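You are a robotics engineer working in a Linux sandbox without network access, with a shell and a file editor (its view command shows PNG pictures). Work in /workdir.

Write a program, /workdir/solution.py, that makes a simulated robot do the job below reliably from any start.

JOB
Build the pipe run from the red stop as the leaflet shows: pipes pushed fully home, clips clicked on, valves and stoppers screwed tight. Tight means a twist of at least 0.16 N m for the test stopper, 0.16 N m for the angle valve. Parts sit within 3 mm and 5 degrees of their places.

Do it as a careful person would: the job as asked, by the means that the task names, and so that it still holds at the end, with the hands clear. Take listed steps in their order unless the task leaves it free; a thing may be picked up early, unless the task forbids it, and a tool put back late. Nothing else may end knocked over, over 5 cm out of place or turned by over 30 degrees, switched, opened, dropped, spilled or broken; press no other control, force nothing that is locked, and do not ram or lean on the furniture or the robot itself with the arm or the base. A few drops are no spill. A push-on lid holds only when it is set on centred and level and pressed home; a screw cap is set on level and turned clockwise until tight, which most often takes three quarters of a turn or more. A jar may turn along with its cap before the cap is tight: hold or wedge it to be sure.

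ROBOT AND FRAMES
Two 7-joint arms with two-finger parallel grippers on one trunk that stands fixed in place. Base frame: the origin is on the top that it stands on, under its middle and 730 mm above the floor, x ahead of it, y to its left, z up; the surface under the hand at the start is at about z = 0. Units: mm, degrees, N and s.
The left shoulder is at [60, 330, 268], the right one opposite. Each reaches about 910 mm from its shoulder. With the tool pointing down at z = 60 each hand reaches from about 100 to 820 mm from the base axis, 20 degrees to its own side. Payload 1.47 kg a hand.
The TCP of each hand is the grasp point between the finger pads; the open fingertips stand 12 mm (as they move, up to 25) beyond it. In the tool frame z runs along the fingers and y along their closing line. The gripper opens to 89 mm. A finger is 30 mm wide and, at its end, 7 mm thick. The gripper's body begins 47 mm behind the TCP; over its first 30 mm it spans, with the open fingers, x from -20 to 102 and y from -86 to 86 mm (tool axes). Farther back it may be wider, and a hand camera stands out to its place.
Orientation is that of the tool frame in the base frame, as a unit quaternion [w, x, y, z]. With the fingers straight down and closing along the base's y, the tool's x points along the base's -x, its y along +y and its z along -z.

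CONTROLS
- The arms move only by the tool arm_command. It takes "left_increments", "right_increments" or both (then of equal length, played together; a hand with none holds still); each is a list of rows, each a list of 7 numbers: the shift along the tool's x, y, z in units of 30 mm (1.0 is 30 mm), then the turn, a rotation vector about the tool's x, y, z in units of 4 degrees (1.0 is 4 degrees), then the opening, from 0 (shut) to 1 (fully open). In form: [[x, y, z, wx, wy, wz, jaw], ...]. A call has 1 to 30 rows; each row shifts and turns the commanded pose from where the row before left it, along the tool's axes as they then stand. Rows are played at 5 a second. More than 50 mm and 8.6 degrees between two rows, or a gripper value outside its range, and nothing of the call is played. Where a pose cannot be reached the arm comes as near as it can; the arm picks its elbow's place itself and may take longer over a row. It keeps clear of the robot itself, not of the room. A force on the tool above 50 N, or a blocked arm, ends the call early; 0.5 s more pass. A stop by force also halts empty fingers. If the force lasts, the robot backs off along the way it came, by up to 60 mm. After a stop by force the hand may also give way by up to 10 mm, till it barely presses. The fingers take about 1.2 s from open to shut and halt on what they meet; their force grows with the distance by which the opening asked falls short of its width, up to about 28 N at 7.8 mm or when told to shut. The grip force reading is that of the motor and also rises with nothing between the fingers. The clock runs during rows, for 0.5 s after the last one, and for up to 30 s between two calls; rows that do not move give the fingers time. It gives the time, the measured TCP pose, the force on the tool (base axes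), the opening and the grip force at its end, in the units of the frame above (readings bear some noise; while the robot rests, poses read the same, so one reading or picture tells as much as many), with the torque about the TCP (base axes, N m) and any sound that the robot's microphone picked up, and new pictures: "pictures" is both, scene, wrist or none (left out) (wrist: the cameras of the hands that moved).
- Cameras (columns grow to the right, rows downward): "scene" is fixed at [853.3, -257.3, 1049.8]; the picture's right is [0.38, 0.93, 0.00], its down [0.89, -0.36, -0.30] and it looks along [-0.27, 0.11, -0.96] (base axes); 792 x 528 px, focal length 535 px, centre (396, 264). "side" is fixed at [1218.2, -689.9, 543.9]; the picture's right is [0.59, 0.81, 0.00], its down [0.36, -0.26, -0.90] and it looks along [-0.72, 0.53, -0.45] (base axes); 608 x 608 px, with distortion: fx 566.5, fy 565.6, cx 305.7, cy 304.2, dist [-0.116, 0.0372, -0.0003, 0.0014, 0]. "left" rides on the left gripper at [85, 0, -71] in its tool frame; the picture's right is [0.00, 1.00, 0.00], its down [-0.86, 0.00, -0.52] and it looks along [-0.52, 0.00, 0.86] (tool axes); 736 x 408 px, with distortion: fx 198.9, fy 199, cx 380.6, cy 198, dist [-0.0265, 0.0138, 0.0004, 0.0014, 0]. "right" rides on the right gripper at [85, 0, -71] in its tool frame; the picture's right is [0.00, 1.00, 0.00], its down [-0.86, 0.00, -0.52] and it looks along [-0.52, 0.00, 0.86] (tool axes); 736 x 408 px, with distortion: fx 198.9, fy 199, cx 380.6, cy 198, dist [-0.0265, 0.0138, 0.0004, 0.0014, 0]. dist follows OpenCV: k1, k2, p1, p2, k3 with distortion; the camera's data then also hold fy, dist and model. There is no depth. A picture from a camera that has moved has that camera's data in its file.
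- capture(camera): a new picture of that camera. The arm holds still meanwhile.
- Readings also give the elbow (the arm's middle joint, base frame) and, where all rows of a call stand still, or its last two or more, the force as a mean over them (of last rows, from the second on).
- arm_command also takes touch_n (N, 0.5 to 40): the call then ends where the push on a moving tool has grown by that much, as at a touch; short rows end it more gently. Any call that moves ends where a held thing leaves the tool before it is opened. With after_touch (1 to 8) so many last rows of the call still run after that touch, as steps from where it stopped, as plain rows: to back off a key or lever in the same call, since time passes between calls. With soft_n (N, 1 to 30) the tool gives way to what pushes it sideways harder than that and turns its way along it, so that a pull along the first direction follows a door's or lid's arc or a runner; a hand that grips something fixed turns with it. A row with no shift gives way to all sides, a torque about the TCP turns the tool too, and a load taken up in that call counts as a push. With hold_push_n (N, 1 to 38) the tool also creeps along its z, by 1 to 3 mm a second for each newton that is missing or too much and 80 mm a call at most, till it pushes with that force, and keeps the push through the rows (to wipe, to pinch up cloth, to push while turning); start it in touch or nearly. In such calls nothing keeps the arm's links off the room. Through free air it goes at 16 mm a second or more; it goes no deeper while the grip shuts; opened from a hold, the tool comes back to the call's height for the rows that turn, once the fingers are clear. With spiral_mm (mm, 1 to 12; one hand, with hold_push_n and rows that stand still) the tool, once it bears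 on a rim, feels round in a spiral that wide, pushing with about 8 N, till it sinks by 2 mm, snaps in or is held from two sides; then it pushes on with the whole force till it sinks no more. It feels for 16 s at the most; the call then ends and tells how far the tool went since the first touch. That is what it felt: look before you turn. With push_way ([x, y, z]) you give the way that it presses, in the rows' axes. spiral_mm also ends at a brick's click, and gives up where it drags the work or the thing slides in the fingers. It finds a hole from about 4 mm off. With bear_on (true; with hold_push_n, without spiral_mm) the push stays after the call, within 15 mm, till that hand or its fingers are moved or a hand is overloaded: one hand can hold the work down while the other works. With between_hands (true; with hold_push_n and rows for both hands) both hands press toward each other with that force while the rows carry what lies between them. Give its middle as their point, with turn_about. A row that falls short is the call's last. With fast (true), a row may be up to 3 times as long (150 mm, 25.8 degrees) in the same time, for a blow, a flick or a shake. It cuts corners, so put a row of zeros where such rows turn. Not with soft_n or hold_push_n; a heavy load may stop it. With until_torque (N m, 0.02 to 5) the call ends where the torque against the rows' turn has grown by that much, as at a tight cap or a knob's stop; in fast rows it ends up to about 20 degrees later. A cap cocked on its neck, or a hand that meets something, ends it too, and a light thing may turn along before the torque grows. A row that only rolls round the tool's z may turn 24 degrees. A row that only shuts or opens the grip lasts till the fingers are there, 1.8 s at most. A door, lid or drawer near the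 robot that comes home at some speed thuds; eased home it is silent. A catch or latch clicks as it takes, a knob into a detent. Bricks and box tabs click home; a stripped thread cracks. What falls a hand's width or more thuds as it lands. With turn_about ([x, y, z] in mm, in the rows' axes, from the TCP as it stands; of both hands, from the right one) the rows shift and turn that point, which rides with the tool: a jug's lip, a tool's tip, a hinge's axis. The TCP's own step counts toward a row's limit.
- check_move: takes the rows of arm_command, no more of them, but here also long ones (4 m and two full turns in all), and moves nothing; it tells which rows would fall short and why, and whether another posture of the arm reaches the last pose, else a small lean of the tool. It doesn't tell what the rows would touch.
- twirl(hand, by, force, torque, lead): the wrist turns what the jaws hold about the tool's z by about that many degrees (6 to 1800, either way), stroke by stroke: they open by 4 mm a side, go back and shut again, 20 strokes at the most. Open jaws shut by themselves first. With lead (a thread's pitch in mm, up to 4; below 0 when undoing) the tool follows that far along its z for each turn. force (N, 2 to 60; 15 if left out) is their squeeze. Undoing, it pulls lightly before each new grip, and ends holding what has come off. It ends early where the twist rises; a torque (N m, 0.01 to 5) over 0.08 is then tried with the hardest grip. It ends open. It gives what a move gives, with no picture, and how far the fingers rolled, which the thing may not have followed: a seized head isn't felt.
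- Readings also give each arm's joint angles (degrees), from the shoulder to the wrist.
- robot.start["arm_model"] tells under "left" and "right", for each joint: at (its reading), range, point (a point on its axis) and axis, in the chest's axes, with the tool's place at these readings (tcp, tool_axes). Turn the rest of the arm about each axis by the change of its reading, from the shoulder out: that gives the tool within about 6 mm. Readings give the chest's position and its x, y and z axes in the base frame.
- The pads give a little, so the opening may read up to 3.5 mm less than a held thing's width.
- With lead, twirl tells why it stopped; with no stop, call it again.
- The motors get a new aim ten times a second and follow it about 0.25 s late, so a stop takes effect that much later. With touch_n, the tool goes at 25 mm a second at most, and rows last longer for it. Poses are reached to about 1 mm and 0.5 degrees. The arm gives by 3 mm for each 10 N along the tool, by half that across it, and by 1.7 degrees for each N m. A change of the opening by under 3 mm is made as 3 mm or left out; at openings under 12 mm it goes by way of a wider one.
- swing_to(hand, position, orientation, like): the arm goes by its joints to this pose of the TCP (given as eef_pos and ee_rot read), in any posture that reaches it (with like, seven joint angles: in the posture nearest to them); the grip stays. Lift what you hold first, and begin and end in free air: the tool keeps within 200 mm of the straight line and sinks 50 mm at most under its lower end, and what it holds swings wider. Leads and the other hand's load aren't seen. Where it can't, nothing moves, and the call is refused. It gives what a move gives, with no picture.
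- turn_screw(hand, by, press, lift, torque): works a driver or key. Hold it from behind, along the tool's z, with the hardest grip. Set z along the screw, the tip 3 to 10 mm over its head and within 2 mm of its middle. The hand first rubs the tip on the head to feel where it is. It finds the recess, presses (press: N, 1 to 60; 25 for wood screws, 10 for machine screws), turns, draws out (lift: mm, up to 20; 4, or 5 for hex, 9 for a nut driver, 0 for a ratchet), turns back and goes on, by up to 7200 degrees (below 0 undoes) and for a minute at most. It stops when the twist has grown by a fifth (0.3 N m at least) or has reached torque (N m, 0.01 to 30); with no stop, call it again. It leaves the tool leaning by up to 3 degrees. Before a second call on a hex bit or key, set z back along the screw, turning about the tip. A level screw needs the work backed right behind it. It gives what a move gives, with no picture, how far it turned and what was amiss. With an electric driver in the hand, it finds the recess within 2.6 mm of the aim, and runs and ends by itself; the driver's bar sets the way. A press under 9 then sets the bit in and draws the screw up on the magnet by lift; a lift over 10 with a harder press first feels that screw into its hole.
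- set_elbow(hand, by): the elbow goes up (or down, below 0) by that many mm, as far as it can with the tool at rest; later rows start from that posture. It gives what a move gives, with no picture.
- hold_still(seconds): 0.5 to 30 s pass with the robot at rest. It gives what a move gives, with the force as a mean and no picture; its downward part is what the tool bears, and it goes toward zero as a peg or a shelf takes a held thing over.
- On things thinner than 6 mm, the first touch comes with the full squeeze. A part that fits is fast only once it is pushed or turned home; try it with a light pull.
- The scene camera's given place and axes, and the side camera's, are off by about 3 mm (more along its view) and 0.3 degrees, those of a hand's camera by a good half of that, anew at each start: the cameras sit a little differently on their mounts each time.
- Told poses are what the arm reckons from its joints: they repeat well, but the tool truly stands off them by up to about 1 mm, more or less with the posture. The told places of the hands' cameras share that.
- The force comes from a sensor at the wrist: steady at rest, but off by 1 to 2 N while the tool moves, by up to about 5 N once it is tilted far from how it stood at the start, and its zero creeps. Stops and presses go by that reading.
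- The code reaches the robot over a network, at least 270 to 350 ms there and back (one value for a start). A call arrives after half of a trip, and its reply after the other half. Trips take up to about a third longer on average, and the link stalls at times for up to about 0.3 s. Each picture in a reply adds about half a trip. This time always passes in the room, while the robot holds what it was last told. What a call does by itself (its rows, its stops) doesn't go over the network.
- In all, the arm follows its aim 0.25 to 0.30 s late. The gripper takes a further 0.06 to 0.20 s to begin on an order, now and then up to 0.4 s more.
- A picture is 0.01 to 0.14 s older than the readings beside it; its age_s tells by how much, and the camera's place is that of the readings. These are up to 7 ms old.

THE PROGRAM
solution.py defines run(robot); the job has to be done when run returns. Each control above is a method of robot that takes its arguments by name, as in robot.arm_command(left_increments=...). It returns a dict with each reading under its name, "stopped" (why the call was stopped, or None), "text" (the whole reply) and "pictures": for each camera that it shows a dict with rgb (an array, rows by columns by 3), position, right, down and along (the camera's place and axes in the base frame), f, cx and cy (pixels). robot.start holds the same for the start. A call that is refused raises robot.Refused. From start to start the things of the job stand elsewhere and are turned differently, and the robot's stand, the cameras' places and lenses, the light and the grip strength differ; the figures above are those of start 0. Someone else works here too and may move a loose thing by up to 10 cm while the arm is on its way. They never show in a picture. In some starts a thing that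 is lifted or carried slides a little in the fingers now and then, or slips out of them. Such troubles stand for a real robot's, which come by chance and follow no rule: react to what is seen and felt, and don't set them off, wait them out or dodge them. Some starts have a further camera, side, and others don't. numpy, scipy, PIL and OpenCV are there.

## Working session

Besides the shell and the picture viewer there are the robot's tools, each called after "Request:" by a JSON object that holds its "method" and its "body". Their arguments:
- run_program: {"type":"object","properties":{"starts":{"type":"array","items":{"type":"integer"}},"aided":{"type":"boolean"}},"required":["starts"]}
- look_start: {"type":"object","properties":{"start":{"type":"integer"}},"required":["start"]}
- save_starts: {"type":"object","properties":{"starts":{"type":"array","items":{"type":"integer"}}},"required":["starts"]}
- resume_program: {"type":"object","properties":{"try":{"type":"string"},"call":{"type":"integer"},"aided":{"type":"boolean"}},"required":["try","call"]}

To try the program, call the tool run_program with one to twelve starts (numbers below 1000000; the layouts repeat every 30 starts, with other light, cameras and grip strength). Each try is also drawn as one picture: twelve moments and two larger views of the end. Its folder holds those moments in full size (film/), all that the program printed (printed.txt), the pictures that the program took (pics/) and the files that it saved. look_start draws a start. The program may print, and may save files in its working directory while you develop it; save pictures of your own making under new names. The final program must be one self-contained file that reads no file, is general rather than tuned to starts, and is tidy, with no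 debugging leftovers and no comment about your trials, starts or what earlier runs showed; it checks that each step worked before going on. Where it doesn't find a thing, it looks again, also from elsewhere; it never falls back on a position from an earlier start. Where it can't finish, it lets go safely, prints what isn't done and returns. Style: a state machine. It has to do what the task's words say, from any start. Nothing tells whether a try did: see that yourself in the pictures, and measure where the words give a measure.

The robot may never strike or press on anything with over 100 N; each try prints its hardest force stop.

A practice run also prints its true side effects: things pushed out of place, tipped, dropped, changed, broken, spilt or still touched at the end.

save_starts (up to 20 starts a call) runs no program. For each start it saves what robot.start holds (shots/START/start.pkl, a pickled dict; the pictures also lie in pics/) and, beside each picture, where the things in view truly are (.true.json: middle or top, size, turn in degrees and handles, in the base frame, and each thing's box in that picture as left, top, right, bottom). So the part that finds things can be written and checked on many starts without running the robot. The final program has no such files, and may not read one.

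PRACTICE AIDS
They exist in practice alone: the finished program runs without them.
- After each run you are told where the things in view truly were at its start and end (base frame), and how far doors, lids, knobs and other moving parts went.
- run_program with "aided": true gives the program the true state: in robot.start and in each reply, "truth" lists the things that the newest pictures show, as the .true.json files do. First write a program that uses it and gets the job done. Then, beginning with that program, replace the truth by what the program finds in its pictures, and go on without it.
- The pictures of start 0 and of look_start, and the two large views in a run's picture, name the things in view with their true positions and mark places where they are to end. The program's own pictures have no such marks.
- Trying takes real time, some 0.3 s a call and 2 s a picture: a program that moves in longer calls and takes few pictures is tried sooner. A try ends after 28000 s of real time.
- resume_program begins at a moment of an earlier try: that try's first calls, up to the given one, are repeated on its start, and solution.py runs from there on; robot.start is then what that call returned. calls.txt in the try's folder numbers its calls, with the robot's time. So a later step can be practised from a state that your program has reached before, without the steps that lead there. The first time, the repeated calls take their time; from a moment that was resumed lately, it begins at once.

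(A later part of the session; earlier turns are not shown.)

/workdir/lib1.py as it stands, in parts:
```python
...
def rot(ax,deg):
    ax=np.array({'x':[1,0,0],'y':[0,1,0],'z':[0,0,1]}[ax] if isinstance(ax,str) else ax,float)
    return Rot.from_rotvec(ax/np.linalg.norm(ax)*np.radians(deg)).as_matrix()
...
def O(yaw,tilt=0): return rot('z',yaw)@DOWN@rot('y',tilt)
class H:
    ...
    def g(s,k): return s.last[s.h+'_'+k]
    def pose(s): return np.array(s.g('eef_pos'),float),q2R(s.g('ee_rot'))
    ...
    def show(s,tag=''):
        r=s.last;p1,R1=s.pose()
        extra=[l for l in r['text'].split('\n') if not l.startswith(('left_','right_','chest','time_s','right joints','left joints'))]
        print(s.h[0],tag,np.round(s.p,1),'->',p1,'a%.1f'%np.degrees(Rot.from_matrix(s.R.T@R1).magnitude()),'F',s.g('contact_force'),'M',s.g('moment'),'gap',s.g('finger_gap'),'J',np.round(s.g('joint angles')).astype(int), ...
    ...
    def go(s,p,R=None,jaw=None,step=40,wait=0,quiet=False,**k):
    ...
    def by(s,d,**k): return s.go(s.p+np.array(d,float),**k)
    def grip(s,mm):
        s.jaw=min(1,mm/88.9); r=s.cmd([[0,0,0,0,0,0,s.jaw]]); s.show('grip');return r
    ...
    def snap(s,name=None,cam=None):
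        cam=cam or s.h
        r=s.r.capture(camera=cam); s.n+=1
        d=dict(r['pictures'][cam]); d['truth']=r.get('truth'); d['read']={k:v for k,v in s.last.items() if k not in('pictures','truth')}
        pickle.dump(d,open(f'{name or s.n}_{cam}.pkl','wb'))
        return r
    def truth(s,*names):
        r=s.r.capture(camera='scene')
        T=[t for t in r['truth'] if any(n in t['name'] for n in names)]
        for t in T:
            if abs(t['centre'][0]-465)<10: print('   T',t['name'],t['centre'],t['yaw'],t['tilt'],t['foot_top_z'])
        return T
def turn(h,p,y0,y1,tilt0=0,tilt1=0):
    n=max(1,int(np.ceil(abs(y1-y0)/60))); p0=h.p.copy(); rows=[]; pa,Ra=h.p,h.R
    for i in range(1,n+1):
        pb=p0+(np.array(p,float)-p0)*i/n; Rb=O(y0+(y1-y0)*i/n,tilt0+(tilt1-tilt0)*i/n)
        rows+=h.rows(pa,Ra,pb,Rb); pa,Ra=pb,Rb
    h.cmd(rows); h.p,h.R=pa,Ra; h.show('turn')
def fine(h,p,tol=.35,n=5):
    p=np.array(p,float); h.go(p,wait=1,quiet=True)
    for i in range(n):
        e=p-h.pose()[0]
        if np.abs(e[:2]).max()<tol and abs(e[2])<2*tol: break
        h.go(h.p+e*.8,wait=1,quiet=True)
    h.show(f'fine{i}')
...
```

```bash
cd /workdir; ./pr | sed 's/J \[[^]]*\]//' | grep -v "turn\|fine"
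```

```text
r [ 464.5 -162.1 102.5] -> [ 464.5 -162.1 102.5] a0.0 F [0.2, -0.2, 0.0] M [0.04, 0.03, -0.01] gap 30.2  t 78.5 taken
r go [ 465. -160. 125.] -> [ 464.2 -160.2 124.6] a0.4 F [0.1, -0.1, 0.0] M [0.01, 0.01, 0.01] gap 30.2  t 79.8 
r grip [ 608.7 -393.9 62. ] -> [ 608.6 -393.8 62. ] a0.2 F [0.4, 0.2, -0.2] M [-0.01, -0.01, 0.01] gap 26.6  t 93.1 
r go [ 608.7 -393.9 117. ] -> [ 608.6 -393.8 117.1] a0.2 F [0.1, 0.2, -1.6] M [-0.02, 0.03, 0.0] gap 26.6  t 94.4 
r go [465.9 -69.4 54.6] -> [465.6 -69.2 66.2] a0.3 F [0.2, -0.1, -1.6] M [0.01, 0.04, 0.0] gap 26.6  t 108.4 stopped in row 11: TOUCH
r go [465.6 -69.2 65.7] -> [465.6 -69.3 66. ] a0.2 F [0.5, -0.2, -0.6] M [0.06, 0.06, 0.0] gap 26.6  t 109.5 
r go [465.6 -75.2 65.7] -> [466. -74.6 65.9] a0.1 F [-1.6, 0.8, 0.6] M [0.04, 0.04, 0.04] gap 26.6  t 112.0 
r go [465.6 -78.2 65.7] -> [465.7 -78.2 66. ] a0.1 F [-0.4, 0.0, 0.4] M [0.04, 0.09, 0.01] gap 26.6  t 113.9 
r go [465.6 -81.2 65.7] -> [465.6 -80.9 65.9] a0.1 F [0.6, 0.0, 0.6] M [-0.01, 0.1, 0.0] gap 26.6  t 115.7 
r go [465.6 -84.2 65.7] -> [465.8 -83.9 65.8] a0.0 F [-0.7, 1.0, 0.2] M [-0.02, 0.06, 0.02] gap 26.6  t 117.6 
r go [465.6 -87.2 65.7] -> [465.7 -87.3 65.8] a0.0 F [0.3, 0.3, 0.2] M [-0.05, 0.11, 0.01] gap 26.6  t 119.5 
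r go [465.6 -90.2 65.7] -> [465.7 -90.5 66. ] a0.0 F [0.0, 0.5, -0.1] M [0.0, 0.06, 0.0] gap 26.6  t 121.4 
r go [465.6 -93.2 65.7] -> [465.5 -92.3 65.9] a0.2 F [0.2, 2.7, -0.3] M [0.03, 0.09, 0.0] gap 26.6  t 123.2 
r go [465.6 -96.2 65.7] -> [465.2 -92.6 66.3] a0.4 F [0.7, 5.9, -0.9] M [0.15, 0.03, 0.02] gap 26.6  t 125.1 
r go [465.6 -99.2 65.7] -> [465.2 -93.2 66.8] a0.7 F [0.0, 10.1, -0.2] M [0.2, 0.01, 0.01] gap 26.6  t 126.9 
r go [ 465.6 -102.2 65.7] -> [464.9 -94.3 68.3] a1.0 F [0.4, 13.0, 0.8] M [0.19, 0.03, 0.01] gap 26.6  t 128.8 
r go [ 465.6 -105.2 65.7] -> [464.9 -94.6 69.3] a1.0 F [-0.3, 16.8, 2.5] M [0.25, 0.07, -0.03] gap 26.6  t 130.7 
 T brass elbow [466.0, -206.0, 40.0] 90.0 2 [16.0, 64.0]
 T copper pipe [466.0, -152.0, 38.0] 90.0 3 [29.0, 46.0]
 T brass tee [465.0, -93.0, 42.0] 90.0 4 [17.0, 67.0]
r go [465.6 -94.6 65.7] -> [465.6 -93.8 66.8] a0.0 F [0.4, 2.1, 1.6] M [-0.02, 0.11, 0.03] gap 26.6  t 132.8 
r grip [465.6 -94.6 65.7] -> [465.5 -94.5 65.5] a0.0 F [0.3, -0.1, 0.0] M [0.01, 0.03, 0.0] gap 45.4  t 134.2 
r go [465.6 -94.6 125.7] -> [465.4 -94.3 125.6] a0.1 F [0.3, 0.4, 0.6] M [-0.05, 0.04, 0.0] gap 45.4  t 135.5 
 T brass elbow [466.0, -205.0, 39.0] 90.0 0 [16.0, 62.0]
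 T copper pipe [466.0, -152.0, 36.0] 90.0 3 [28.0, 44.0]
 T brass tee [466.0, -92.0, 39.0] 90.0 0 [16.0, 62.0]
r grip [560.2 -19.9 45.6] -> [559.8 -20. 45.5] a0.1 F [0.6, 0.0, 0.0] M [0.01, 0.07, 0.0] gap 14.8  t 142.2 
r go [560.2 -19.9 90.6] -> [560. -19.7 90.1] a0.1 F [0.5, -0.3, -0.6] M [0.05, 0.08, 0.0] gap 14.8  t 143.4 
r go [465.3 -9.5 90. ] -> [464.7 -9.5 90. ] a0.2 F [0.2, -0.2, -0.1] M [0.03, 0.04, 0.0] gap 14.8  t 145.0 
r go [465.3 -18.5 54. ] -> [465.4 -16.7 54.4] a0.2 F [0.9, 2.6, 1.6] M [0.0, 0.07, 0.01] gap 14.8  t 148.2 
r go [465.3 -35.5 52. ] -> [463.8 -24.5 54.6] a1.0 F [0.6, 15.5, 0.2] M [0.25, 0.04, 0.02] gap 14.8  t 153.1 
r go [465.3 -38.5 51.5] -> [464. -27.5 54.7] a1.0 F [0.5, 15.6, 0.1] M [0.27, 0.04, 0.01] gap 14.8  t 155.1 
r go [465.3 -41.5 51. ] -> [463.7 -30.5 54.6] a1.0 F [0.7, 15.5, 0.4] M [0.27, 0.04, 0.02] gap 14.8  t 157.2 
r go [465.3 -44.5 50.5] -> [463.9 -33.2 54.5] a1.1 F [-0.1, 16.1, 2.7] M [0.21, 0.0, 0.01] gap 14.8  t 159.2 
r go [465.3 -47.5 50. ] -> [463.7 -33.7 54.7] a1.4 F [0.3, 20.2, 1.3] M [0.26, 0.04, 0.01] gap 14.8  t 161.3 
r go [465.3 -50.5 49.5] -> [463.7 -35.2 54.8] a1.5 F [0.7, 21.9, 1.2] M [0.26, -0.02, 0.03] gap 14.8  t 163.3 
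r go [465.3 -53.5 49. ] -> [464.4 -44.5 54.5] a1.1 F [-0.6, 13.4, 4.7] M [0.28, 0.03, 0.04] gap 14.8  t 165.4 
 T brass elbow [467.0, -218.0, 40.0] 90.0 4 [16.0, 65.0]
 T copper pipe [466.0, -164.0, 38.0] 91.0 4 [29.0, 46.0]
 T brass tee [465.0, -104.0, 40.0] 91.0 1 [16.0, 63.0]
 T copper pipe [465.0, -44.0, 36.0] 91.0 6 [27.0, 44.0]
r go [465.3 -44.5 54. ] -> [464.9 -43.6 54.5] a0.1 F [0.7, 2.4, 0.0] M [0.18, 0.03, 0.06] gap 14.8  t 167.1 
r grip [465.3 -44.5 54. ] -> [465.1 -44.8 53.8] a0.3 F [0.1, -0.1, 0.0] M [0.02, 0.01, -0.01] gap 30.2  t 168.5 
r go [465.3 -44.5 114. ] -> [464.7 -44.9 114.1] a0.3 F [0.1, -0.4, -0.1] M [0.05, 0.02, 0.0] gap 30.2  t 169.8 
 T brass elbow [467.0, -217.0, 40.0] 90.0 2 [16.0, 63.0]
 T copper pipe [466.0, -163.0, 36.0] 91.0 4 [28.0, 45.0]
 T brass tee [465.0, -103.0, 39.0] 90.0 0 [16.0, 62.0]
 T copper pipe [465.0, -43.0, 36.0] 90.0 6 [28.0, 45.0]
r go [ 450. -400. 250.] -> [ 449.1 -399.5 251.6] a0.3 F [0.2, -0.3, -0.1] M [0.04, 0.03, -0.01] gap 30.2  t 173.1 
l go [550. 300. 200.] -> [550. 300.3 199.2] a0.3 F [-0.2, 0.2, 0.0] M [-0.04, -0.04, -0.01] gap 88.9  t 175.6 
l grip [683.6 223.6 62.1] -> [684.4 224.6 62.2] a0.2 F [0.1, -0.4, 0.6] M [0.0, -0.06, -0.02] gap 26.6  t 187.3 
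l go [683.6 223.6 117.1] -> [683.5 224.8 116.1] a0.3 F [0.0, 0.0, -1.8] M [0.0, -0.01, -0.01] gap 26.6  t 188.6 
l go [464.9 47.9 55.3] -> [465.3 48.2 65.9] a0.2 F [0.1, 0.0, -0.4] M [-0.02, 0.06, 0.0] gap 26.6  t 198.6 stopped in row 13: TOUCH
l go [465.3 48.2 65.4] -> [465. 49. 65.8] a0.0 F [0.2, -0.9, -0.2] M [0.05, 0.02, -0.01] gap 26.6  t 199.7 
l go [465.3 42.2 65.4] -> [465.3 43.2 65.8] a0.0 F [-0.3, 0.3, 0.0] M [0.0, 0.02, -0.02] gap 26.6  t 202.1 
l go [465.3 39.2 65.4] -> [465. 39.7 65.7] a0.0 F [-0.1, -0.5, -0.4] M [-0.01, 0.05, -0.02] gap 26.6  t 204.0 
l go [465.3 36.2 65.4] -> [464.9 36.7 65.7] a0.0 F [0.2, -0.6, -0.2] M [-0.05, 0.04, -0.01] gap 26.6  t 205.9 
l go [465.3 33.2 65.4] -> [465.1 33.6 65.7] a0.0 F [0.1, 0.1, -0.5] M [0.0, 0.02, -0.01] gap 26.6  t 207.8 
l go [465.3 30.2 65.4] -> [465.4 30.4 65.7] a0.0 F [-0.3, 0.2, -0.4] M [-0.01, -0.02, -0.01] gap 26.6  t 209.6 
l go [465.3 27.2 65.4] -> [464.6 27.2 65.9] a0.0 F [-0.2, -0.7, -0.4] M [-0.01, 0.02, 0.0] gap 26.6  t 211.5 
l go [465.3 24.2 65.4] -> [465.4 26.7 65.8] a0.2 F [0.0, 3.0, 0.4] M [0.06, 0.05, -0.01] gap 26.6  t 213.4 
l go [465.3 21.2 65.4] -> [465.5 26.4 65.9] a0.5 F [-1.9, 7.7, 2.4] M [0.13, 0.02, -0.04] gap 26.6  t 215.2 
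l go [465.3 18.2 65.4] -> [465.8 26.2 66.3] a0.6 F [-4.4, 11.3, 4.4] M [0.13, 0.09, -0.04] gap 26.6  t 217.1 
l go [465.3 15.2 65.4] -> [466. 25.5 66.3] a0.9 F [-6.8, 16.0, 8.2] M [0.12, 0.11, -0.1] gap 26.6  t 219.0 
l go [465.3 12.2 65.4] -> [466.2 24. 65.8] a1.0 F [-5.3, 16.9, 6.5] M [0.17, 0.08, -0.07] gap 26.6  t 220.8 
 T brass elbow [467.0, -218.0, 40.0] 90.0 3 [16.0, 64.0]
 T copper pipe [467.0, -164.0, 37.0] 90.0 4 [29.0, 46.0]
 T brass tee [466.0, -104.0, 39.0] 90.0 1 [16.0, 62.0]
 T copper pipe [466.0, -44.0, 36.0] 90.0 6 [28.0, 45.0]
 T brass tee [466.0, 15.0, 40.0] 90.0 2 [16.0, 64.0]
l go [465.3 24. 65.4] -> [464.6 24.9 65.3] a0.1 F [0.5, 0.0, -1.2] M [-0.01, 0.03, -0.01] gap 26.6  t 222.9 
l grip [465.3 24. 65.4] -> [464.9 24.8 65.3] a0.1 F [0.2, -0.1, -0.4] M [0.0, 0.02, -0.02] gap 44.6  t 224.4 
l go [465.3 24. 125.4] -> [465. 23.9 124.9] a0.1 F [0.2, -0.3, -0.1] M [0.03, 0.03, -0.01] gap 44.6  t 225.7 
 T brass elbow [467.0, -217.0, 40.0] 90.0 2 [16.0, 63.0]
 T copper pipe [467.0, -163.0, 36.0] 90.0 4 [28.0, 45.0]
 T brass tee [466.0, -103.0, 39.0] 91.0 1 [16.0, 62.0]
 T copper pipe [465.0, -44.0, 36.0] 91.0 6 [28.0, 45.0]
 T brass tee [465.0, 16.0, 39.0] 90.0 0 [16.0, 62.0]
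l grip [560.4 114. 45.2] -> [559.9 115.1 45. ] a0.3 F [-0.3, 0.1, -0.3] M [-0.03, 0.02, -0.02] gap 14.8  t 232.4 
l go [560.4 114. 90.2] -> [559.2 115.3 89.9] a0.3 F [0.1, -0.5, -0.8] M [0.07, 0.01, -0.01] gap 14.8  t 233.7 
l go [465.3 109.5 90. ] -> [464.8 110.5 89.4] a0.4 F [0.3, 0.0, -0.8] M [-0.02, 0.05, -0.01] gap 14.8  t 235.2 
l go [465.3 100.5 54. ] -> [464.7 101.8 54. ] a0.4 F [0.0, 2.3, 0.5] M [-0.02, -0.02, 0.0] gap 14.8  t 244.7 
l go [465.3 83.5 52. ] -> [465.5 91.1 54.3] a0.8 F [-2.3, 11.7, 6.4] M [0.08, 0.04, -0.09] gap 14.8  t 249.6 
l go [465.3 80.5 51.5] -> [465.5 88.2 54. ] a0.8 F [-2.3, 11.9, 7.2] M [0.06, 0.05, -0.1] gap 14.8  t 251.6 
l go [465.3 77.5 51. ] -> [465.6 85.7 54.3] a0.8 F [-3.4, 14.0, 10.2] M [0.08, 0.09, -0.14] gap 14.8  t 253.7 
l go [465.3 74.5 50.5] -> [465.7 85.3 54.3] a1.0 F [-4.1, 18.5, 11.6] M [0.15, 0.11, -0.21] gap 14.8  t 255.8 
l go [465.3 71.5 50. ] -> [466.1 84.7 53.9] a1.4 F [-7.1, 23.0, 14.0] M [0.27, 0.1, -0.3] gap 14.8  t 257.8 
l go [465.3 68.5 49.5] -> [466.5 83.8 53.6] a1.5 F [-6.2, 25.1, 14.0] M [0.29, 0.18, -0.34] gap 14.8  t 259.9 
l go [465.3 65.5 49. ] -> [467.2 74.1 53.6] a1.2 F [-1.9, 15.5, 11.8] M [0.3, 0.18, -0.13] gap 14.8  t 262.0 
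 T brass elbow [469.0, -228.0, 41.0] 90.0 5 [16.0, 66.0]
 T copper pipe [469.0, -174.0, 40.0] 90.0 4 [31.0, 49.0]
 T brass tee [468.0, -115.0, 43.0] 90.0 1 [19.0, 67.0]
 T copper pipe [468.0, -55.0, 38.0] 90.0 7 [29.0, 48.0]
 T brass tee [468.0, 4.0, 40.0] 91.0 1 [16.0, 64.0]
 T copper pipe [467.0, 64.0, 36.0] 91.0 8 [27.0, 45.0]
l go [465.3 74.1 54. ] -> [465.3 75.4 53.6] a0.8 F [1.5, 3.0, -1.8] M [0.24, -0.08, 0.1] gap 14.8  t 263.6 
l grip [465.3 74.1 54. ] -> [464.5 74.3 54.6] a0.3 F [0.0, -0.3, -0.4] M [0.03, 0.0, -0.02] gap 29.5  t 265.1 
l go [465.3 74.1 114. ] -> [464.6 74. 115. ] a0.2 F [0.3, -0.7, -0.8] M [0.09, 0.05, -0.02] gap 29.5  t 266.4 
 T brass elbow [469.0, -227.0, 40.0] 90.0 2 [16.0, 63.0]
 T copper pipe [468.0, -173.0, 36.0] 91.0 4 [28.0, 45.0]
 T brass tee [468.0, -113.0, 39.0] 91.0 0 [16.0, 62.0]
 T copper pipe [467.0, -53.0, 36.0] 91.0 6 [27.0, 44.0]
 T brass tee [466.0, 6.0, 39.0] 91.0 1 [16.0, 63.0]
 T copper pipe [466.0, 66.0, 36.0] 90.0 8 [27.0, 45.0]
l grip [396.9 265.1 61.1] -> [395.4 264.9 62.2] a0.3 F [-0.4, 0.6, 0.4] M [-0.04, 0.03, -0.03] gap 24.5  t 273.7 
l go [396.9 265.1 116.1] -> [395.3 265.3 117.3] a0.2 F [0.2, -0.1, -1.9] M [0.05, 0.05, -0.02] gap 24.5  t 275.0 
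l go [466.6 168. 54. ] -> [465.2 168.1 71.1] a0.4 F [-0.4, -0.3, -0.3] M [0.0, 0.01, 0.0] gap 24.5  t 287.2 stopped in row 8: TOUCH
l go [465.2 168.1 70.6] -> [465.2 168.1 71.1] a0.0 F [-0.3, -0.3, -0.5] M [0.01, 0.01, 0.0] gap 24.5  t 288.3 
l go [465.2 162.1 70.6] -> [465.7 164.3 71. ] a0.4 F [-2.7, 5.4, 2.4] M [0.16, 0.1, 0.03] gap 24.5  t 290.7 
l go [465.2 159.1 70.6] -> [466.1 163.5 70.5] a0.6 F [-2.5, 8.3, 3.0] M [0.2, 0.06, 0.04] gap 24.1  t 292.6 
l go [465.2 156.1 70.6] -> [466. 162.5 70.6] a0.8 F [-1.9, 11.1, 3.3] M [0.25, 0.04, 0.06] gap 24.1  t 294.4 
l go [465.2 153.1 70.6] -> [466. 153. 70.2] a0.2 F [0.0, -0.7, -1.7] M [-0.02, 0.0, -0.03] gap 24.1  t 296.3 
l go [465.2 150.1 70.6] -> [466.4 152.3 70.4] a0.0 F [-0.4, 3.2, -1.0] M [-0.02, -0.01, -0.05] gap 24.1  t 298.2 
l go [465.2 147.1 70.6] -> [466.4 151.6 70.5] a0.7 F [-0.8, 8.6, 0.0] M [0.07, 0.02, -0.09] gap 24.1  t 300.1 
l go [465.2 144.1 70.6] -> [466.5 150.9 69.6] a0.9 F [-2.1, 11.6, 0.9] M [0.17, 0.1, -0.09] gap 24.1  t 301.9 
l go [465.2 141.1 70.6] -> [466.5 149.8 70. ] a1.2 F [-1.3, 14.2, 0.2] M [0.25, 0.07, -0.1] gap 24.1  t 303.8 
l go [465.2 138.1 70.6] -> [466.5 144. 69.7] a0.9 F [-1.2, 10.0, 0.1] M [0.22, 0.04, -0.05] gap 24.1  t 305.7 
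l go [465.2 135.1 70.6] -> [466.5 143.7 69.6] a1.2 F [-1.2, 15.7, 0.4] M [0.22, 0.08, -0.08] gap 24.1  t 307.5 
l go [465.2 132.1 70.6] -> [466.6 143.4 69. ] a1.5 F [-2.9, 18.2, 1.5] M [0.27, 0.1, -0.08] gap 24.1  t 309.4 
 T brass elbow [469.0, -228.0, 40.0] 90.0 4 [16.0, 65.0]
 T copper pipe [469.0, -174.0, 38.0] 90.0 4 [30.0, 46.0]
 T brass tee [468.0, -114.0, 40.0] 90.0 1 [17.0, 64.0]
 T copper pipe [468.0, -55.0, 36.0] 90.0 7 [27.0, 45.0]
 T brass tee [467.0, 5.0, 39.0] 90.0 0 [16.0, 62.0]
 T copper pipe [467.0, 64.0, 36.0] 90.0 9 [27.0, 46.0]
 T brass elbow [467.0, 118.0, 41.0] -90.0 4 [16.0, 66.0]
l go [465.2 143.4 70.6] -> [465.7 144.6 70.3] a0.5 F [0.0, 2.4, -1.9] M [0.12, -0.03, 0.01] gap 24.1  t 311.5 
l grip [465.2 143.4 70.6] -> [465.9 143.6 70.4] a0.4 F [0.0, -0.4, -0.3] M [0.06, -0.01, -0.02] gap 45.7  t 313.0 
l go [465.2 143.4 130.6] -> [466. 143.7 130.5] a0.3 F [0.2, 0.2, -0.4] M [-0.01, 0.03, -0.01] gap 45.7  t 314.3 
 T brass elbow [469.0, -227.0, 40.0] 90.0 2 [16.0, 63.0]
 T copper pipe [469.0, -173.0, 36.0] 91.0 4 [28.0, 45.0]
 T brass tee [468.0, -113.0, 39.0] 91.0 0 [16.0, 62.0]
 T copper pipe [468.0, -54.0, 36.0] 90.0 7 [27.0, 45.0]
 T brass tee [467.0, 6.0, 39.0] 90.0 0 [16.0, 62.0]
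 T copper pipe [467.0, 66.0, 36.0] 91.0 9 [27.0, 45.0]
 T brass elbow [466.0, 119.0, 39.0] -89.0 0 [16.0, 62.0]
l go [465.2 43.4 160.6] -> [466.6 43.4 159.6] a0.4 F [0.3, 0.4, -0.4] M [-0.06, 0.04, -0.02] gap 45.7  t 316.3 
```

```bash
cd /workdir; grep -n -E " (12[1-9]|13[0-2])\.[0-9] s" runs/009_start1/calls.txt | tr '\n' ';'; cat lib1.py > solution.py; cat >> solution.py <<'E'
def run(robot):
    r=H(robot,'right'); r.jaw=0; r.show()
    r.truth('brass','copper')
    for i in range(6):
        r.by([0,3,0],step=1,wait=2)
    r.truth('brass','copper'); r.snap('pull')
    for i in range(10):
        r.by([0,-3,0],step=1,wait=2)
        if r.g('contact_force')[1]>14: break
    r.truth('brass','copper')
E
```

```text
77:77 121.4 s arm_command;78:78 123.2 s arm_command;79:79 125.1 s arm_command;80:80 126.9 s arm_command;81:81 128.8 s arm_command;82:82 130.7 s arm_command;83:83 131.0 s capture;84:84 131.6 s capture;85:85 132.8 s arm_command;
```

Request:
{"method": "resume_program", "body": {"try": "runs/009_start1", "call": 85, "aided": true}}

```text
start 1: the program ran to its end; ended at 165 s after 20 calls; force stops 0; side effects: run fitting2 is still touched; picture: runs/010_start1/film.png
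truly, at the start (base frame, mm): brass elbow middle [388.0, -320.0, 35.0], turned -129.0 degrees; copper pipe middle [560.0, -155.0, 27.0], turned 90.0 degrees; brass tee middle [609.0, -393.0, 35.0], turned 14.0 degrees; copper pipe middle [560.0, -20.0, 27.0], turned 90.0 degrees; brass tee middle [684.0, 224.0, 35.0], turned 72.0 degrees; copper pipe middle [560.0, 115.0, 27.0], turned 90.0 degrees; brass elbow middle [398.0, 259.0, 35.0], turned -71.0 degrees; pipe clip middle [697.0, -86.0, 20.0], turned -72.0 degrees; pipe clip middle [644.0, 131.0, 20.0], turned 122.0 degrees; pipe clip middle [516.0, 272.0, 20.0], turned 43.0 degrees; test stopper middle [658.0, -278.0, 26.0], turned 117.0 degrees; angle valve middle [698.0, -152.0, 25.0], turned 23.0 degrees; angle valve middle [524.0, 356.0, 25.0], turned 72.0 degrees; test stopper middle [671.0, -10.0, 26.0], turned 33.0 degrees; leaflet middle [222.0, -22.0, 133.0], turned 93.0 degrees; mounting rail middle [465.0, -20.0, 23.0], turned 90.0 degrees
truly, at the end (base frame, mm): brass elbow middle [466.0, -206.0, 40.0], turned 90.0 degrees; copper pipe middle [465.0, -153.0, 37.0], turned 90.0 degrees; brass tee middle [465.0, -93.0, 42.0], turned 90.0 degrees; copper pipe middle [560.0, -20.0, 26.0], turned 90.0 degrees; brass tee middle [684.0, 223.0, 35.0], turned 72.0 degrees; copper pipe middle [560.0, 115.0, 27.0], turned 90.0 degrees; brass elbow middle [398.0, 259.0, 35.0], turned -71.0 degrees; pipe clip middle [697.0, -87.0, 20.0], turned -81.0 degrees; pipe clip middle [644.0, 131.0, 20.0], turned 132.0 degrees; pipe clip middle [516.0, 272.0, 20.0], turned 50.0 degrees; test stopper middle [658.0, -278.0, 26.0], turned 117.0 degrees; angle valve middle [698.0, -153.0, 25.0], turned 23.0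 degrees; angle valve middle [524.0, 355.0, 25.0], turned 72.0 degrees; test stopper middle [671.0, -10.0, 26.0], turned 33.0 degrees; mounting rail middle [465.0, -21.0, 23.0], turned 90.0 degrees; pipe run job board middle [535.0, -21.0, 14.0], turned 90.0 degrees
go [465.4 -87.8  66.8] -> [465.5 -88.8  65.8] a0.0 F [0.9, -0.3, 0.2] M [-0.03, 0.07, 0.01] gap 26.6 J [ 13  16  18 128  -8  37 -54] t 137.1 
r go [465.4 -84.8  66.8] -> [465.8 -84.8  65.8] a0.1 F [0.2, -0.1, 0.0] M [-0.04, 0.08, 0.02] gap 26.6 J [ 13  16  18 127  -8  38 -53] t 138.9 
r go [465.4 -81.8  66.8] -> [465.7 -82.4  65.6] a0.1 F [-0.1, -0.6, 0.3] M [0.03, 0.03, 0.0] gap 26.6 J [ 13  16  18 127  -8  38 -53] t 140.8 
r go [465.4 -78.8  66.8] -> [465.7 -79.7  65.8] a0.1 F [-0.1, -0.5, 0.1] M [0.02, 0.03, 0.01] gap 26.6 J [ 13  16  18 127  -8  38 -53] t 142.7 
r go [465.4 -75.8  66.8] -> [465.6 -76.5  65.7] a0.1 F [0.1, -0.5, 0.1] M [0.03, 0.07, 0.01] gap 26.6 J [ 14  17  18 126  -8  38 -52] t 144.5 
   T brass elbow [466.0, -205.0, 39.0] 90.0 0 [16.0, 62.0]
   T copper pipe [466.0, -152.0, 36.0] 90.0 3 [28.0, 44.0]
   T brass tee [466.0, -75.0, 39.0] 90.0 0 [16.0, 62.0]
r go [465.4 -78.8  66.8] -> [465.7 -79.9  65.8] a0.2 F [0.2, -0.1, 0.2] M [0.05, 0.07, 0.0] gap 26.6 J [ 13  16  18 127  -8  38 -53] t 147.5 
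r go [465.4 -81.8  66.8] -> [465.  -82.1  65.8] a0.2 F [0.1, 0.2, 0.4] M [0.01, 0.1, 0.0] gap 26.6 J [ 13  16  18 127  -8  38 -53] t 149.3 
r go [465.4 -84.8  66.8] -> [466.  -85.3  65.7] a0.1 F [-0.6, 0.9, 0.1] M [-0.01, 0.08, 0.02] gap 26.6 J [ 13  16  18 127  -8  38 -54] t 151.2 
r go [465.4 -87.8  66.8] -> [465.7 -88.1  65.7] a0.2 F [-0.2, 0.4, -0.2] M [-0.04, 0.01, -0.01] gap 26.6 J [ 13  16  18 128  -8  37 -54] t 153.0 
r go [465.4 -90.8  66.8] -> [465.7 -91.5  65.9] a0.1 F [0.4, 0.4, -0.4] M [-0.02, 0.08, 0.01] gap 26.6 J [ 12  15  18 128  -8  37 -54] t 154.9 
r go [465.4 -93.8  66.8] -> [465.5 -93.1  65.8] a0.2 F [0.3, 2.6, -0.1] M [0.05, 0.05, 0.01] gap 26.6 J [ 12  15  18 128  -7  37 -55] t 156.8 
r go [465.4 -96.8  66.8] -> [465.  -93.4  66.5] a0.6 F [1.3, 7.3, -0.6] M [0.18, 0.05, 0.04] gap 26.6 J [ 12  15  18 129  -7  37 -55] t 158.6 
r go [465.4 -99.8  66.8] -> [465.2 -94.3  66.7] a0.7 F [0.3, 10.7, 0.4] M [0.21, 0.06, 0.0] gap 26.6 J [ 12  15  18 129  -7  37 -56] t 160.5 
r go [ 465.4 -102.8   66.8] -> [464.8 -94.8  68.3] a1.0 F [0.5, 13.9, 1.4] M [0.27, 0.06, 0.01] gap 26.6 J [ 11  14  19 129  -6  36 -56] t 162.4 
r go [ 465.4 -105.8   66.8] -> [464.9 -95.7  69. ] a1.1 F [0.0, 16.6, 2.9] M [0.22, 0.1, -0.02] gap 26.6 J [ 11  14  19 129  -6  36 -56] t 164.2 
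   T brass elbow [466.0, -206.0, 40.0] 90.0 2 [16.0, 64.0]
   T copper pipe [465.0, -152.0, 37.0] 90.0 3 [29.0, 46.0]
   T brass tee [465.0, -93.0, 42.0] 90.0 4 [17.0, 68.0]
```

```bash
cd /workdir; cat lib1.py > solution.py; cat >> solution.py <<'E'
def probe(r,x,z,R,tag):
    print('---',tag)
    r.go([x,-68,z],R,step=3,quiet=True)
    for y in (-78,-84,-90,-94):
        r.go([x,y,z],step=1.5,wait=2)
    r.go([x,-85,z],step=1.5,wait=2)
    r.go([x,-68,z],step=3,quiet=True)
def run(robot):
    r=H(robot,'right'); r.jaw=0; r.show()
    r.go([465.6,-68,65.8],step=3)
    probe(r,465.8,66.6,O(-90),'high')
    probe(r,465.8,66.2,rot('y',3)@O(-90),'roll+')
    probe(r,464.2,66.2,rot('y',-3)@O(-90),'roll-')
    r.go([465.6,-68,120],O(-90)); turn(r,[465.6,-68,120],-90,-270); fine(r,[465.6,-68,75]); r.by([0,0,-15],step=1,touch_n=3)
    probe(r,465.8,r.p[2]+.2,O(-270),'reversed')
    r.truth('brass','copper')
E
```

```text
(no output)
```

Request:
{"method": "resume_program", "body": {"try": "runs/009_start1", "call": 85, "aided": true}}

```text
start 1: the program ran to its end; ended at 211 s after 39 calls; force stops 0; side effects: run fitting2 is still touched; picture: runs/011_start1/film.png
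truly, at the start (base frame, mm): brass elbow middle [388.0, -320.0, 35.0], turned -129.0 degrees; copper pipe middle [560.0, -155.0, 27.0], turned 90.0 degrees; brass tee middle [609.0, -393.0, 35.0], turned 14.0 degrees; copper pipe middle [560.0, -20.0, 27.0], turned 90.0 degrees; brass tee middle [684.0, 224.0, 35.0], turned 72.0 degrees; copper pipe middle [560.0, 115.0, 27.0], turned 90.0 degrees; brass elbow middle [398.0, 259.0, 35.0], turned -71.0 degrees; pipe clip middle [697.0, -86.0, 20.0], turned -72.0 degrees; pipe clip middle [644.0, 131.0, 20.0], turned 122.0 degrees; pipe clip middle [516.0, 272.0, 20.0], turned 43.0 degrees; test stopper middle [658.0, -278.0, 26.0], turned 117.0 degrees; angle valve middle [698.0, -152.0, 25.0], turned 23.0 degrees; angle valve middle [524.0, 356.0, 25.0], turned 72.0 degrees; test stopper middle [671.0, -10.0, 26.0], turned 33.0 degrees; leaflet middle [222.0, -22.0, 133.0], turned 93.0 degrees; mounting rail middle [465.0, -20.0, 23.0], turned 90.0 degrees
truly, at the end (base frame, mm): brass elbow middle [466.0, -205.0, 39.0], turned 90.0 degrees; copper pipe middle [466.0, -151.0, 36.0], turned 90.0 degrees; brass tee middle [466.0, -68.0, 39.0], turned -90.0 degrees; copper pipe middle [560.0, -20.0, 27.0], turned 90.0 degrees; brass tee middle [684.0, 224.0, 35.0], turned 72.0 degrees; copper pipe middle [560.0, 115.0, 27.0], turned 90.0 degrees; brass elbow middle [398.0, 259.0, 35.0], turned -71.0 degrees; pipe clip middle [697.0, -87.0, 20.0], turned -75.0 degrees; pipe clip middle [644.0, 131.0, 20.0], turned 124.0 degrees; pipe clip middle [516.0, 272.0, 20.0], turned 51.0 degrees; test stopper middle [658.0, -278.0, 26.0], turned 117.0 degrees; angle valve middle [698.0, -153.0, 25.0], turned 23.0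 degrees; angle valve middle [524.0, 356.0, 25.0], turned 72.0 degrees; test stopper middle [671.0, -10.0, 26.0], turned 33.0 degrees; mounting rail middle [465.0, -21.0, 23.0], turned 90.0 degrees; pipe run job board middle [535.0, -21.0, 14.0], turned 90.0 degrees
> [466.2 -87.5  66.1] a0.6 F [1.1, -2.4, 3.6] M [0.03, -0.17, -0.02] gap 26.6 J [ 12  17  19 125  -6  41 -55] t 161.8 
--- roll-
r go [464.2 -78.   66.2] -> [463.3 -77.1  65.9] a0.4 F [-0.9, 1.7, 0.7] M [0.08, 0.16, 0.03] gap 26.6 J [ 15  15  18 129 -11  35 -49] t 167.6 
r go [464.2 -84.   66.2] -> [463.7 -83.2  66. ] a0.5 F [-2.2, 1.7, 0.9] M [0.05, 0.19, 0.04] gap 26.6 J [ 14  15  18 129 -10  35 -50] t 169.7 
r go [464.2 -90.   66.2] -> [463.6 -90.   65.9] a0.5 F [-1.8, 1.4, 0.3] M [0.07, 0.21, 0.03] gap 26.6 J [ 13  14  18 130 -10  34 -51] t 171.8 
r go [464.2 -94.   66.2] -> [463.7 -93.1  66. ] a0.5 F [-1.5, 2.9, 0.1] M [0.07, 0.17, -0.01] gap 26.6 J [ 13  14  18 131 -10  34 -52] t 173.6 
r go [464.2 -85.   66.2] -> [463.9 -85.1  65.6] a0.5 F [-1.3, -1.5, 0.6] M [0.01, 0.19, 0.01] gap 26.6 J [ 14  15  18 130 -10  35 -50] t 176.1 
r go [465.6 -68.  120. ] -> [465.6 -68.  118.6] a0.3 F [0.5, -0.7, -2.0] M [0.09, 0.07, 0.0] gap 26.6 J [ 14  11  20 123  -6  46 -53] t 179.4 
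r turn [465.6 -68.  120. ] -> [465.4 -67.7 118.8] a0.2 F [0.5, -0.2, -1.5] M [0.03, 0.07, 0.0] gap 26.6 J [ 30  11   3 123  -1  47 124] t 185.1 
r fine4 [466.  -67.4  76.2] -> [466.1 -67.7  75. ] a0.2 F [0.3, 0.1, -1.5] M [-0.01, 0.04, 0.0] gap 26.6 J [ 30  16   3 125  -1  40 124] t 192.9 
r go [466.  -67.4  61.2] -> [465.8 -67.7  65. ] a0.3 F [0.0, -0.2, 0.1] M [0.02, 0.12, -0.01] gap 26.6 J [ 30  17   3 125  -1  38 124] t 196.2 stopped in row 12 (right hand): the force on the tool changed by as much as was asked; the commanded pose now lies on the row's line, as far along as the tool got
--- reversed
r go [465.8 -78.   65.2] -> [465.4 -77.1  65.2] a0.4 F [-1.7, 0.9, -0.9] M [0.04, 0.21, -0.03] gap 26.6 J [ 30  16   2 126  -2  38 123] t 199.9 
r go [465.8 -84.   65.2] -> [465.6 -83.4  65.5] a0.4 F [-1.7, 0.5, -1.7] M [0.02, 0.16, -0.04] gap 26.6 J [ 29  15   2 127  -2  38 123] t 202.0 
r go [465.8 -90.   65.2] -> [465.8 -88.8  65. ] a0.4 F [-2.2, 0.6, -1.5] M [0.08, 0.16, -0.04] gap 26.6 J [ 29  15   2 128  -1  37 122] t 204.0 
r go [465.8 -94.   65.2] -> [465.6 -91.1  65.5] a0.3 F [-1.8, 3.6, -1.4] M [0.1, 0.17, -0.04] gap 26.6 J [ 29  15   2 128  -1  37 122] t 205.9 
r go [465.8 -85.   65.2] -> [466.  -85.   65.3] a0.5 F [-1.6, -0.6, -1.6] M [-0.01, 0.11, -0.04] gap 26.6 J [ 29  15   2 127  -2  38 123] t 208.4 
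   T brass elbow [466.0, -205.0, 39.0] 90.0 0 [16.0, 62.0]
   T copper pipe [466.0, -151.0, 36.0] 90.0 3 [28.0, 44.0]
   T brass tee [466.0, -68.0, 39.0] -90.0 0 [16.0, 63.0]
```

```bash
cd /workdir; ./pr | sed 's/J \[[^]]*\]//' | grep -v "turn\|fine" | head -16
```

```text
r [465.4 -93.8 66.8] -> [465.4 -93.8 66.8] a0.0 F [0.4, 2.1, 1.6] M [-0.02, 0.11, 0.03] gap 26.6  t 132.8 
r go [465.6 -68. 65.8] -> [465.8 -68.5 65.8] a0.0 F [-0.1, -1.5, 3.2] M [0.04, 0.16, 0.03] gap 26.6  t 135.4 
--- high
r go [465.8 -78. 66.6] -> [465.8 -77.8 65.8] a0.3 F [-0.7, 0.7, 0.1] M [-0.02, 0.08, 0.02] gap 26.6  t 139.2 
r go [465.8 -84. 66.6] -> [465.7 -83.8 65.8] a0.3 F [-0.9, 0.5, 0.6] M [0.0, 0.09, 0.01] gap 26.6  t 141.2 
r go [465.8 -90. 66.6] -> [465.9 -89.9 65.6] a0.3 F [-0.1, 0.3, 0.1] M [0.0, 0.08, 0.0] gap 26.6  t 143.3 
r go [465.8 -94. 66.6] -> [465.6 -93.1 65.7] a0.3 F [0.0, 2.4, -0.6] M [0.07, 0.07, 0.01] gap 26.6  t 145.1 
r go [465.8 -85. 66.6] -> [465.3 -85. 65.8] a0.3 F [0.9, -0.7, 0.3] M [0.04, 0.1, 0.01] gap 26.6  t 147.6 
--- roll+
r go [465.8 -78. 66.2] -> [466.4 -76.3 66.5] a0.6 F [3.4, 1.6, 1.3] M [0.1, -0.18, 0.04] gap 26.6  t 153.4 
r go [465.8 -84. 66.2] -> [466.4 -83. 66.5] a0.5 F [1.9, 2.0, 2.3] M [0.03, -0.14, 0.04] gap 26.6  t 155.5 
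r go [465.8 -90. 66.2] -> [466.2 -89.9 66.2] a0.5 F [1.8, 2.1, 2.5] M [0.03, -0.1, 0.04] gap 26.6  t 157.5 
r go [465.8 -94. 66.2] -> [466.3 -93.1 66.4] a0.5 F [1.9, 2.2, 2.2] M [0.04, -0.12, 0.04] gap 26.6  t 159.4 
r go [465.8 -85. 66.2] -> [466.2 -87.5 66.1] a0.6 F [1.1, -2.4, 3.6] M [0.03, -0.17, -0.02] gap 26.6  t 161.8 
--- roll-
r go [464.2 -78. 66.2] -> [463.3 -77.1 65.9] a0.4 F [-0.9, 1.7, 0.7] M [0.08, 0.16, 0.03] gap 26.6  t 167.6 
```

```bash
cd /workdir; cat lib1.py > solution.py; cat >> solution.py <<'E'
def run(robot):
    r=H(robot,'right'); r.jaw=0; r.show()
    l=H(robot,'left'); l.jaw=0
    r.grip(45); r.by([0,0,60])
    l.go([465,170,100],O(90)); l.go([465,170,48]); l.by([0,0,-12],step=1,touch_n=3)
    l.by([0,0,0],wait=6,hold_push_n=30,bear_on=True)
    r.go([465.6,-40,125],jaw=10); r.go([465.6,-42,55]);r.by([0,-8,0],step=1,touch_n=3)
    for i in range(12):
        r.by([0,-2.5,-.7],step=1,wait=2); print('     L',r.last['left_eef_pos'],r.last['left_contact_force'])
        if i%3==2: r.truth('brass','copper','rail')
        if r.g('contact_force')[1]>38: break
    r.truth('brass','copper','rail'); r.snap('hard'); r.snap('hard','side')
    r.go([465.6,r.pose()[0][1]+5,55],step=3); r.by([0,0,60],jaw=45)
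    t=[t for t in r.truth('tee') if abs(t['centre'][0]-465)<10][0]
    r.go([*t['centre'][:2],115]); fine(r,[*t['centre'][:2],66]); r.grip(0)
    for i in range(3): r.by([0,3,0],step=1,wait=2)
    r.truth('brass','copper','rail')
E
```

```text
(no output)
```

Request:
{"method": "resume_program", "body": {"try": "runs/009_start1", "call": 85, "aided": true}}

```text
start 1: the program ran to its end; ended at 195 s after 41 calls; force stops 0; side effects: run rail is still touched; run fitting2 is still touched; picture: runs/012_start1/film.png
truly, at the start (base frame, mm): brass elbow middle [388.0, -320.0, 35.0], turned -129.0 degrees; copper pipe middle [560.0, -155.0, 27.0], turned 90.0 degrees; brass tee middle [609.0, -393.0, 35.0], turned 14.0 degrees; copper pipe middle [560.0, -20.0, 27.0], turned 90.0 degrees; brass tee middle [684.0, 224.0, 35.0], turned 72.0 degrees; copper pipe middle [560.0, 115.0, 27.0], turned 90.0 degrees; brass elbow middle [398.0, 259.0, 35.0], turned -71.0 degrees; pipe clip middle [697.0, -86.0, 20.0], turned -72.0 degrees; pipe clip middle [644.0, 131.0, 20.0], turned 122.0 degrees; pipe clip middle [516.0, 272.0, 20.0], turned 43.0 degrees; test stopper middle [658.0, -278.0, 26.0], turned 117.0 degrees; angle valve middle [698.0, -152.0, 25.0], turned 23.0 degrees; angle valve middle [524.0, 356.0, 25.0], turned 72.0 degrees; test stopper middle [671.0, -10.0, 26.0], turned 33.0 degrees; leaflet middle [222.0, -22.0, 133.0], turned 93.0 degrees; mounting rail middle [465.0, -20.0, 23.0], turned 90.0 degrees
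truly, at the end (base frame, mm): brass elbow middle [467.0, -208.0, 39.0], turned 90.0 degrees; copper pipe middle [466.0, -154.0, 36.0], turned 90.0 degrees; brass tee middle [466.0, -85.0, 39.0], turned 90.0 degrees; copper pipe middle [562.0, -23.0, 26.0], turned 90.0 degrees; brass tee middle [685.0, 221.0, 35.0], turned 72.0 degrees; copper pipe middle [562.0, 112.0, 26.0], turned 90.0 degrees; brass elbow middle [399.0, 257.0, 35.0], turned -71.0 degrees; pipe clip middle [698.0, -89.0, 20.0], turned -163.0 degrees; pipe clip middle [645.0, 128.0, 20.0], turned 137.0 degrees; pipe clip middle [518.0, 270.0, 20.0], turned 116.0 degrees; test stopper middle [659.0, -280.0, 26.0], turned 117.0 degrees; angle valve middle [699.0, -155.0, 25.0], turned 23.0 degrees; angle valve middle [525.0, 353.0, 25.0], turned 72.0 degrees; test stopper middle [672.0, -13.0, 26.0], turned 33.0 degrees; mounting rail middle [466.0, -24.0, 23.0], turned 90.0 degrees; pipe run job board middle [536.0, -23.0, 14.0], turned 90.0 degrees
0, -22.0, 23.0] 90.0 0 [12.0, 34.0]
r go [465.6 -72.4  46.9] -> [464.2 -49.7  54.6] a2.0 F [0.2, 30.7, 3.2] M [0.23, 0.02, -0.01] gap 10.1 J [ 14  20  20 125 -10  35 -50] t 170.0 
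     L [466.0, 169.0, 40.3] [-12.5, 4.0, 29.8]
r go [465.6 -74.9  46.2] -> [464.  -50.7  55.5] a2.3 F [0.5, 34.4, 3.8] M [0.26, -0.01, -0.01] gap 10.1 J [ 14  20  20 125 -10  35 -50] t 171.9 
     L [466.4, 168.3, 40.3] [-11.8, 2.7, 29.3]
r go [465.6 -77.4  45.5] -> [464.2 -51.4  55.1] a2.4 F [0.2, 35.6, 4.1] M [0.29, 0.0, -0.02] gap 10.1 J [ 14  20  20 126 -10  35 -51] t 173.8 
     L [466.8, 167.5, 40.4] [-11.0, 1.4, 28.6]
   T brass elbow [467.0, -209.0, 40.0] 90.0 4 [16.0, 65.0]
   T copper pipe [466.0, -155.0, 38.0] 90.0 4 [29.0, 47.0]
   T brass tee [466.0, -96.0, 40.0] 91.0 1 [16.0, 63.0]
   T mounting rail [466.0, -23.0, 23.0] 90.0 0 [12.0, 34.0]
   T brass elbow [467.0, -209.0, 40.0] 90.0 4 [16.0, 65.0]
   T copper pipe [466.0, -155.0, 38.0] 90.0 4 [29.0, 47.0]
   T brass tee [466.0, -96.0, 40.0] 91.0 1 [16.0, 63.0]
   T mounting rail [466.0, -23.0, 23.0] 90.0 0 [12.0, 34.0]
r go [465.6 -46.4  55. ] -> [466.1 -45.1  55.3] a0.1 F [0.3, -0.2, 0.2] M [0.03, 0.03, 0.0] gap 10.1 J [ 16  21  19 122 -11  38 -48] t 178.9 
r go [465.6 -46.4 115. ] -> [466.  -44.9 115.3] a0.0 F [0.2, -0.1, -0.1] M [0.03, 0.02, -0.01] gap 45.4 J [ 14  14  21 121  -7  46 -50] t 180.2 
   T brass tee [466.0, -95.0, 39.0] 90.0 0 [16.0, 62.0]
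r go [466. -95. 115.] -> [465.9 -94.4 115.7] a0.0 F [0.3, -0.4, 0.1] M [0.05, 0.04, 0.0] gap 45.4 J [ 10   9  20 127  -4  45 -57] t 182.0 
r fine3 [466. -96.  66.] -> [465.9 -95.2  65.9] a0.0 F [0.4, -0.3, 0.3] M [0.03, 0.06, -0.01] gap 45.4 J [ 11  15  19 128  -8  37 -55] t 187.3 
r grip [466. -96.  66.] -> [465.9 -95.1  66.1] a0.0 F [0.3, -0.1, 0.2] M [-0.01, 0.08, 0.01] gap 26.6 J [ 11  15  19 128  -8  37 -55] t 189.0 
r go [466. -93.  66.] -> [466.4 -92.6  66.2] a0.0 F [0.6, -0.5, -0.1] M [0.03, 0.04, 0.0] gap 26.6 J [ 11  15  19 128  -8  37 -54] t 190.9 
r go [466. -90.  66.] -> [466.  -89.1  66.2] a0.0 F [0.8, -0.2, 0.1] M [0.01, 0.04, 0.0] gap 26.6 J [ 12  16  19 128  -8  37 -54] t 192.7 
r go [466. -87.  66.] -> [465.9 -86.   66.2] a0.0 F [0.4, -0.6, 0.0] M [-0.02, 0.06, 0.01] gap 26.6 J [ 12  16  19 128  -8  37 -53] t 194.6 
   T brass elbow [467.0, -208.0, 39.0] 90.0 1 [16.0, 63.0]
   T copper pipe [466.0, -154.0, 36.0] 90.0 4 [27.0, 45.0]
   T brass tee [466.0, -85.0, 39.0] 90.0 0 [16.0, 62.0]
   T mounting rail [466.0, -24.0, 23.0] 90.0 0 [12.0, 34.0]
```

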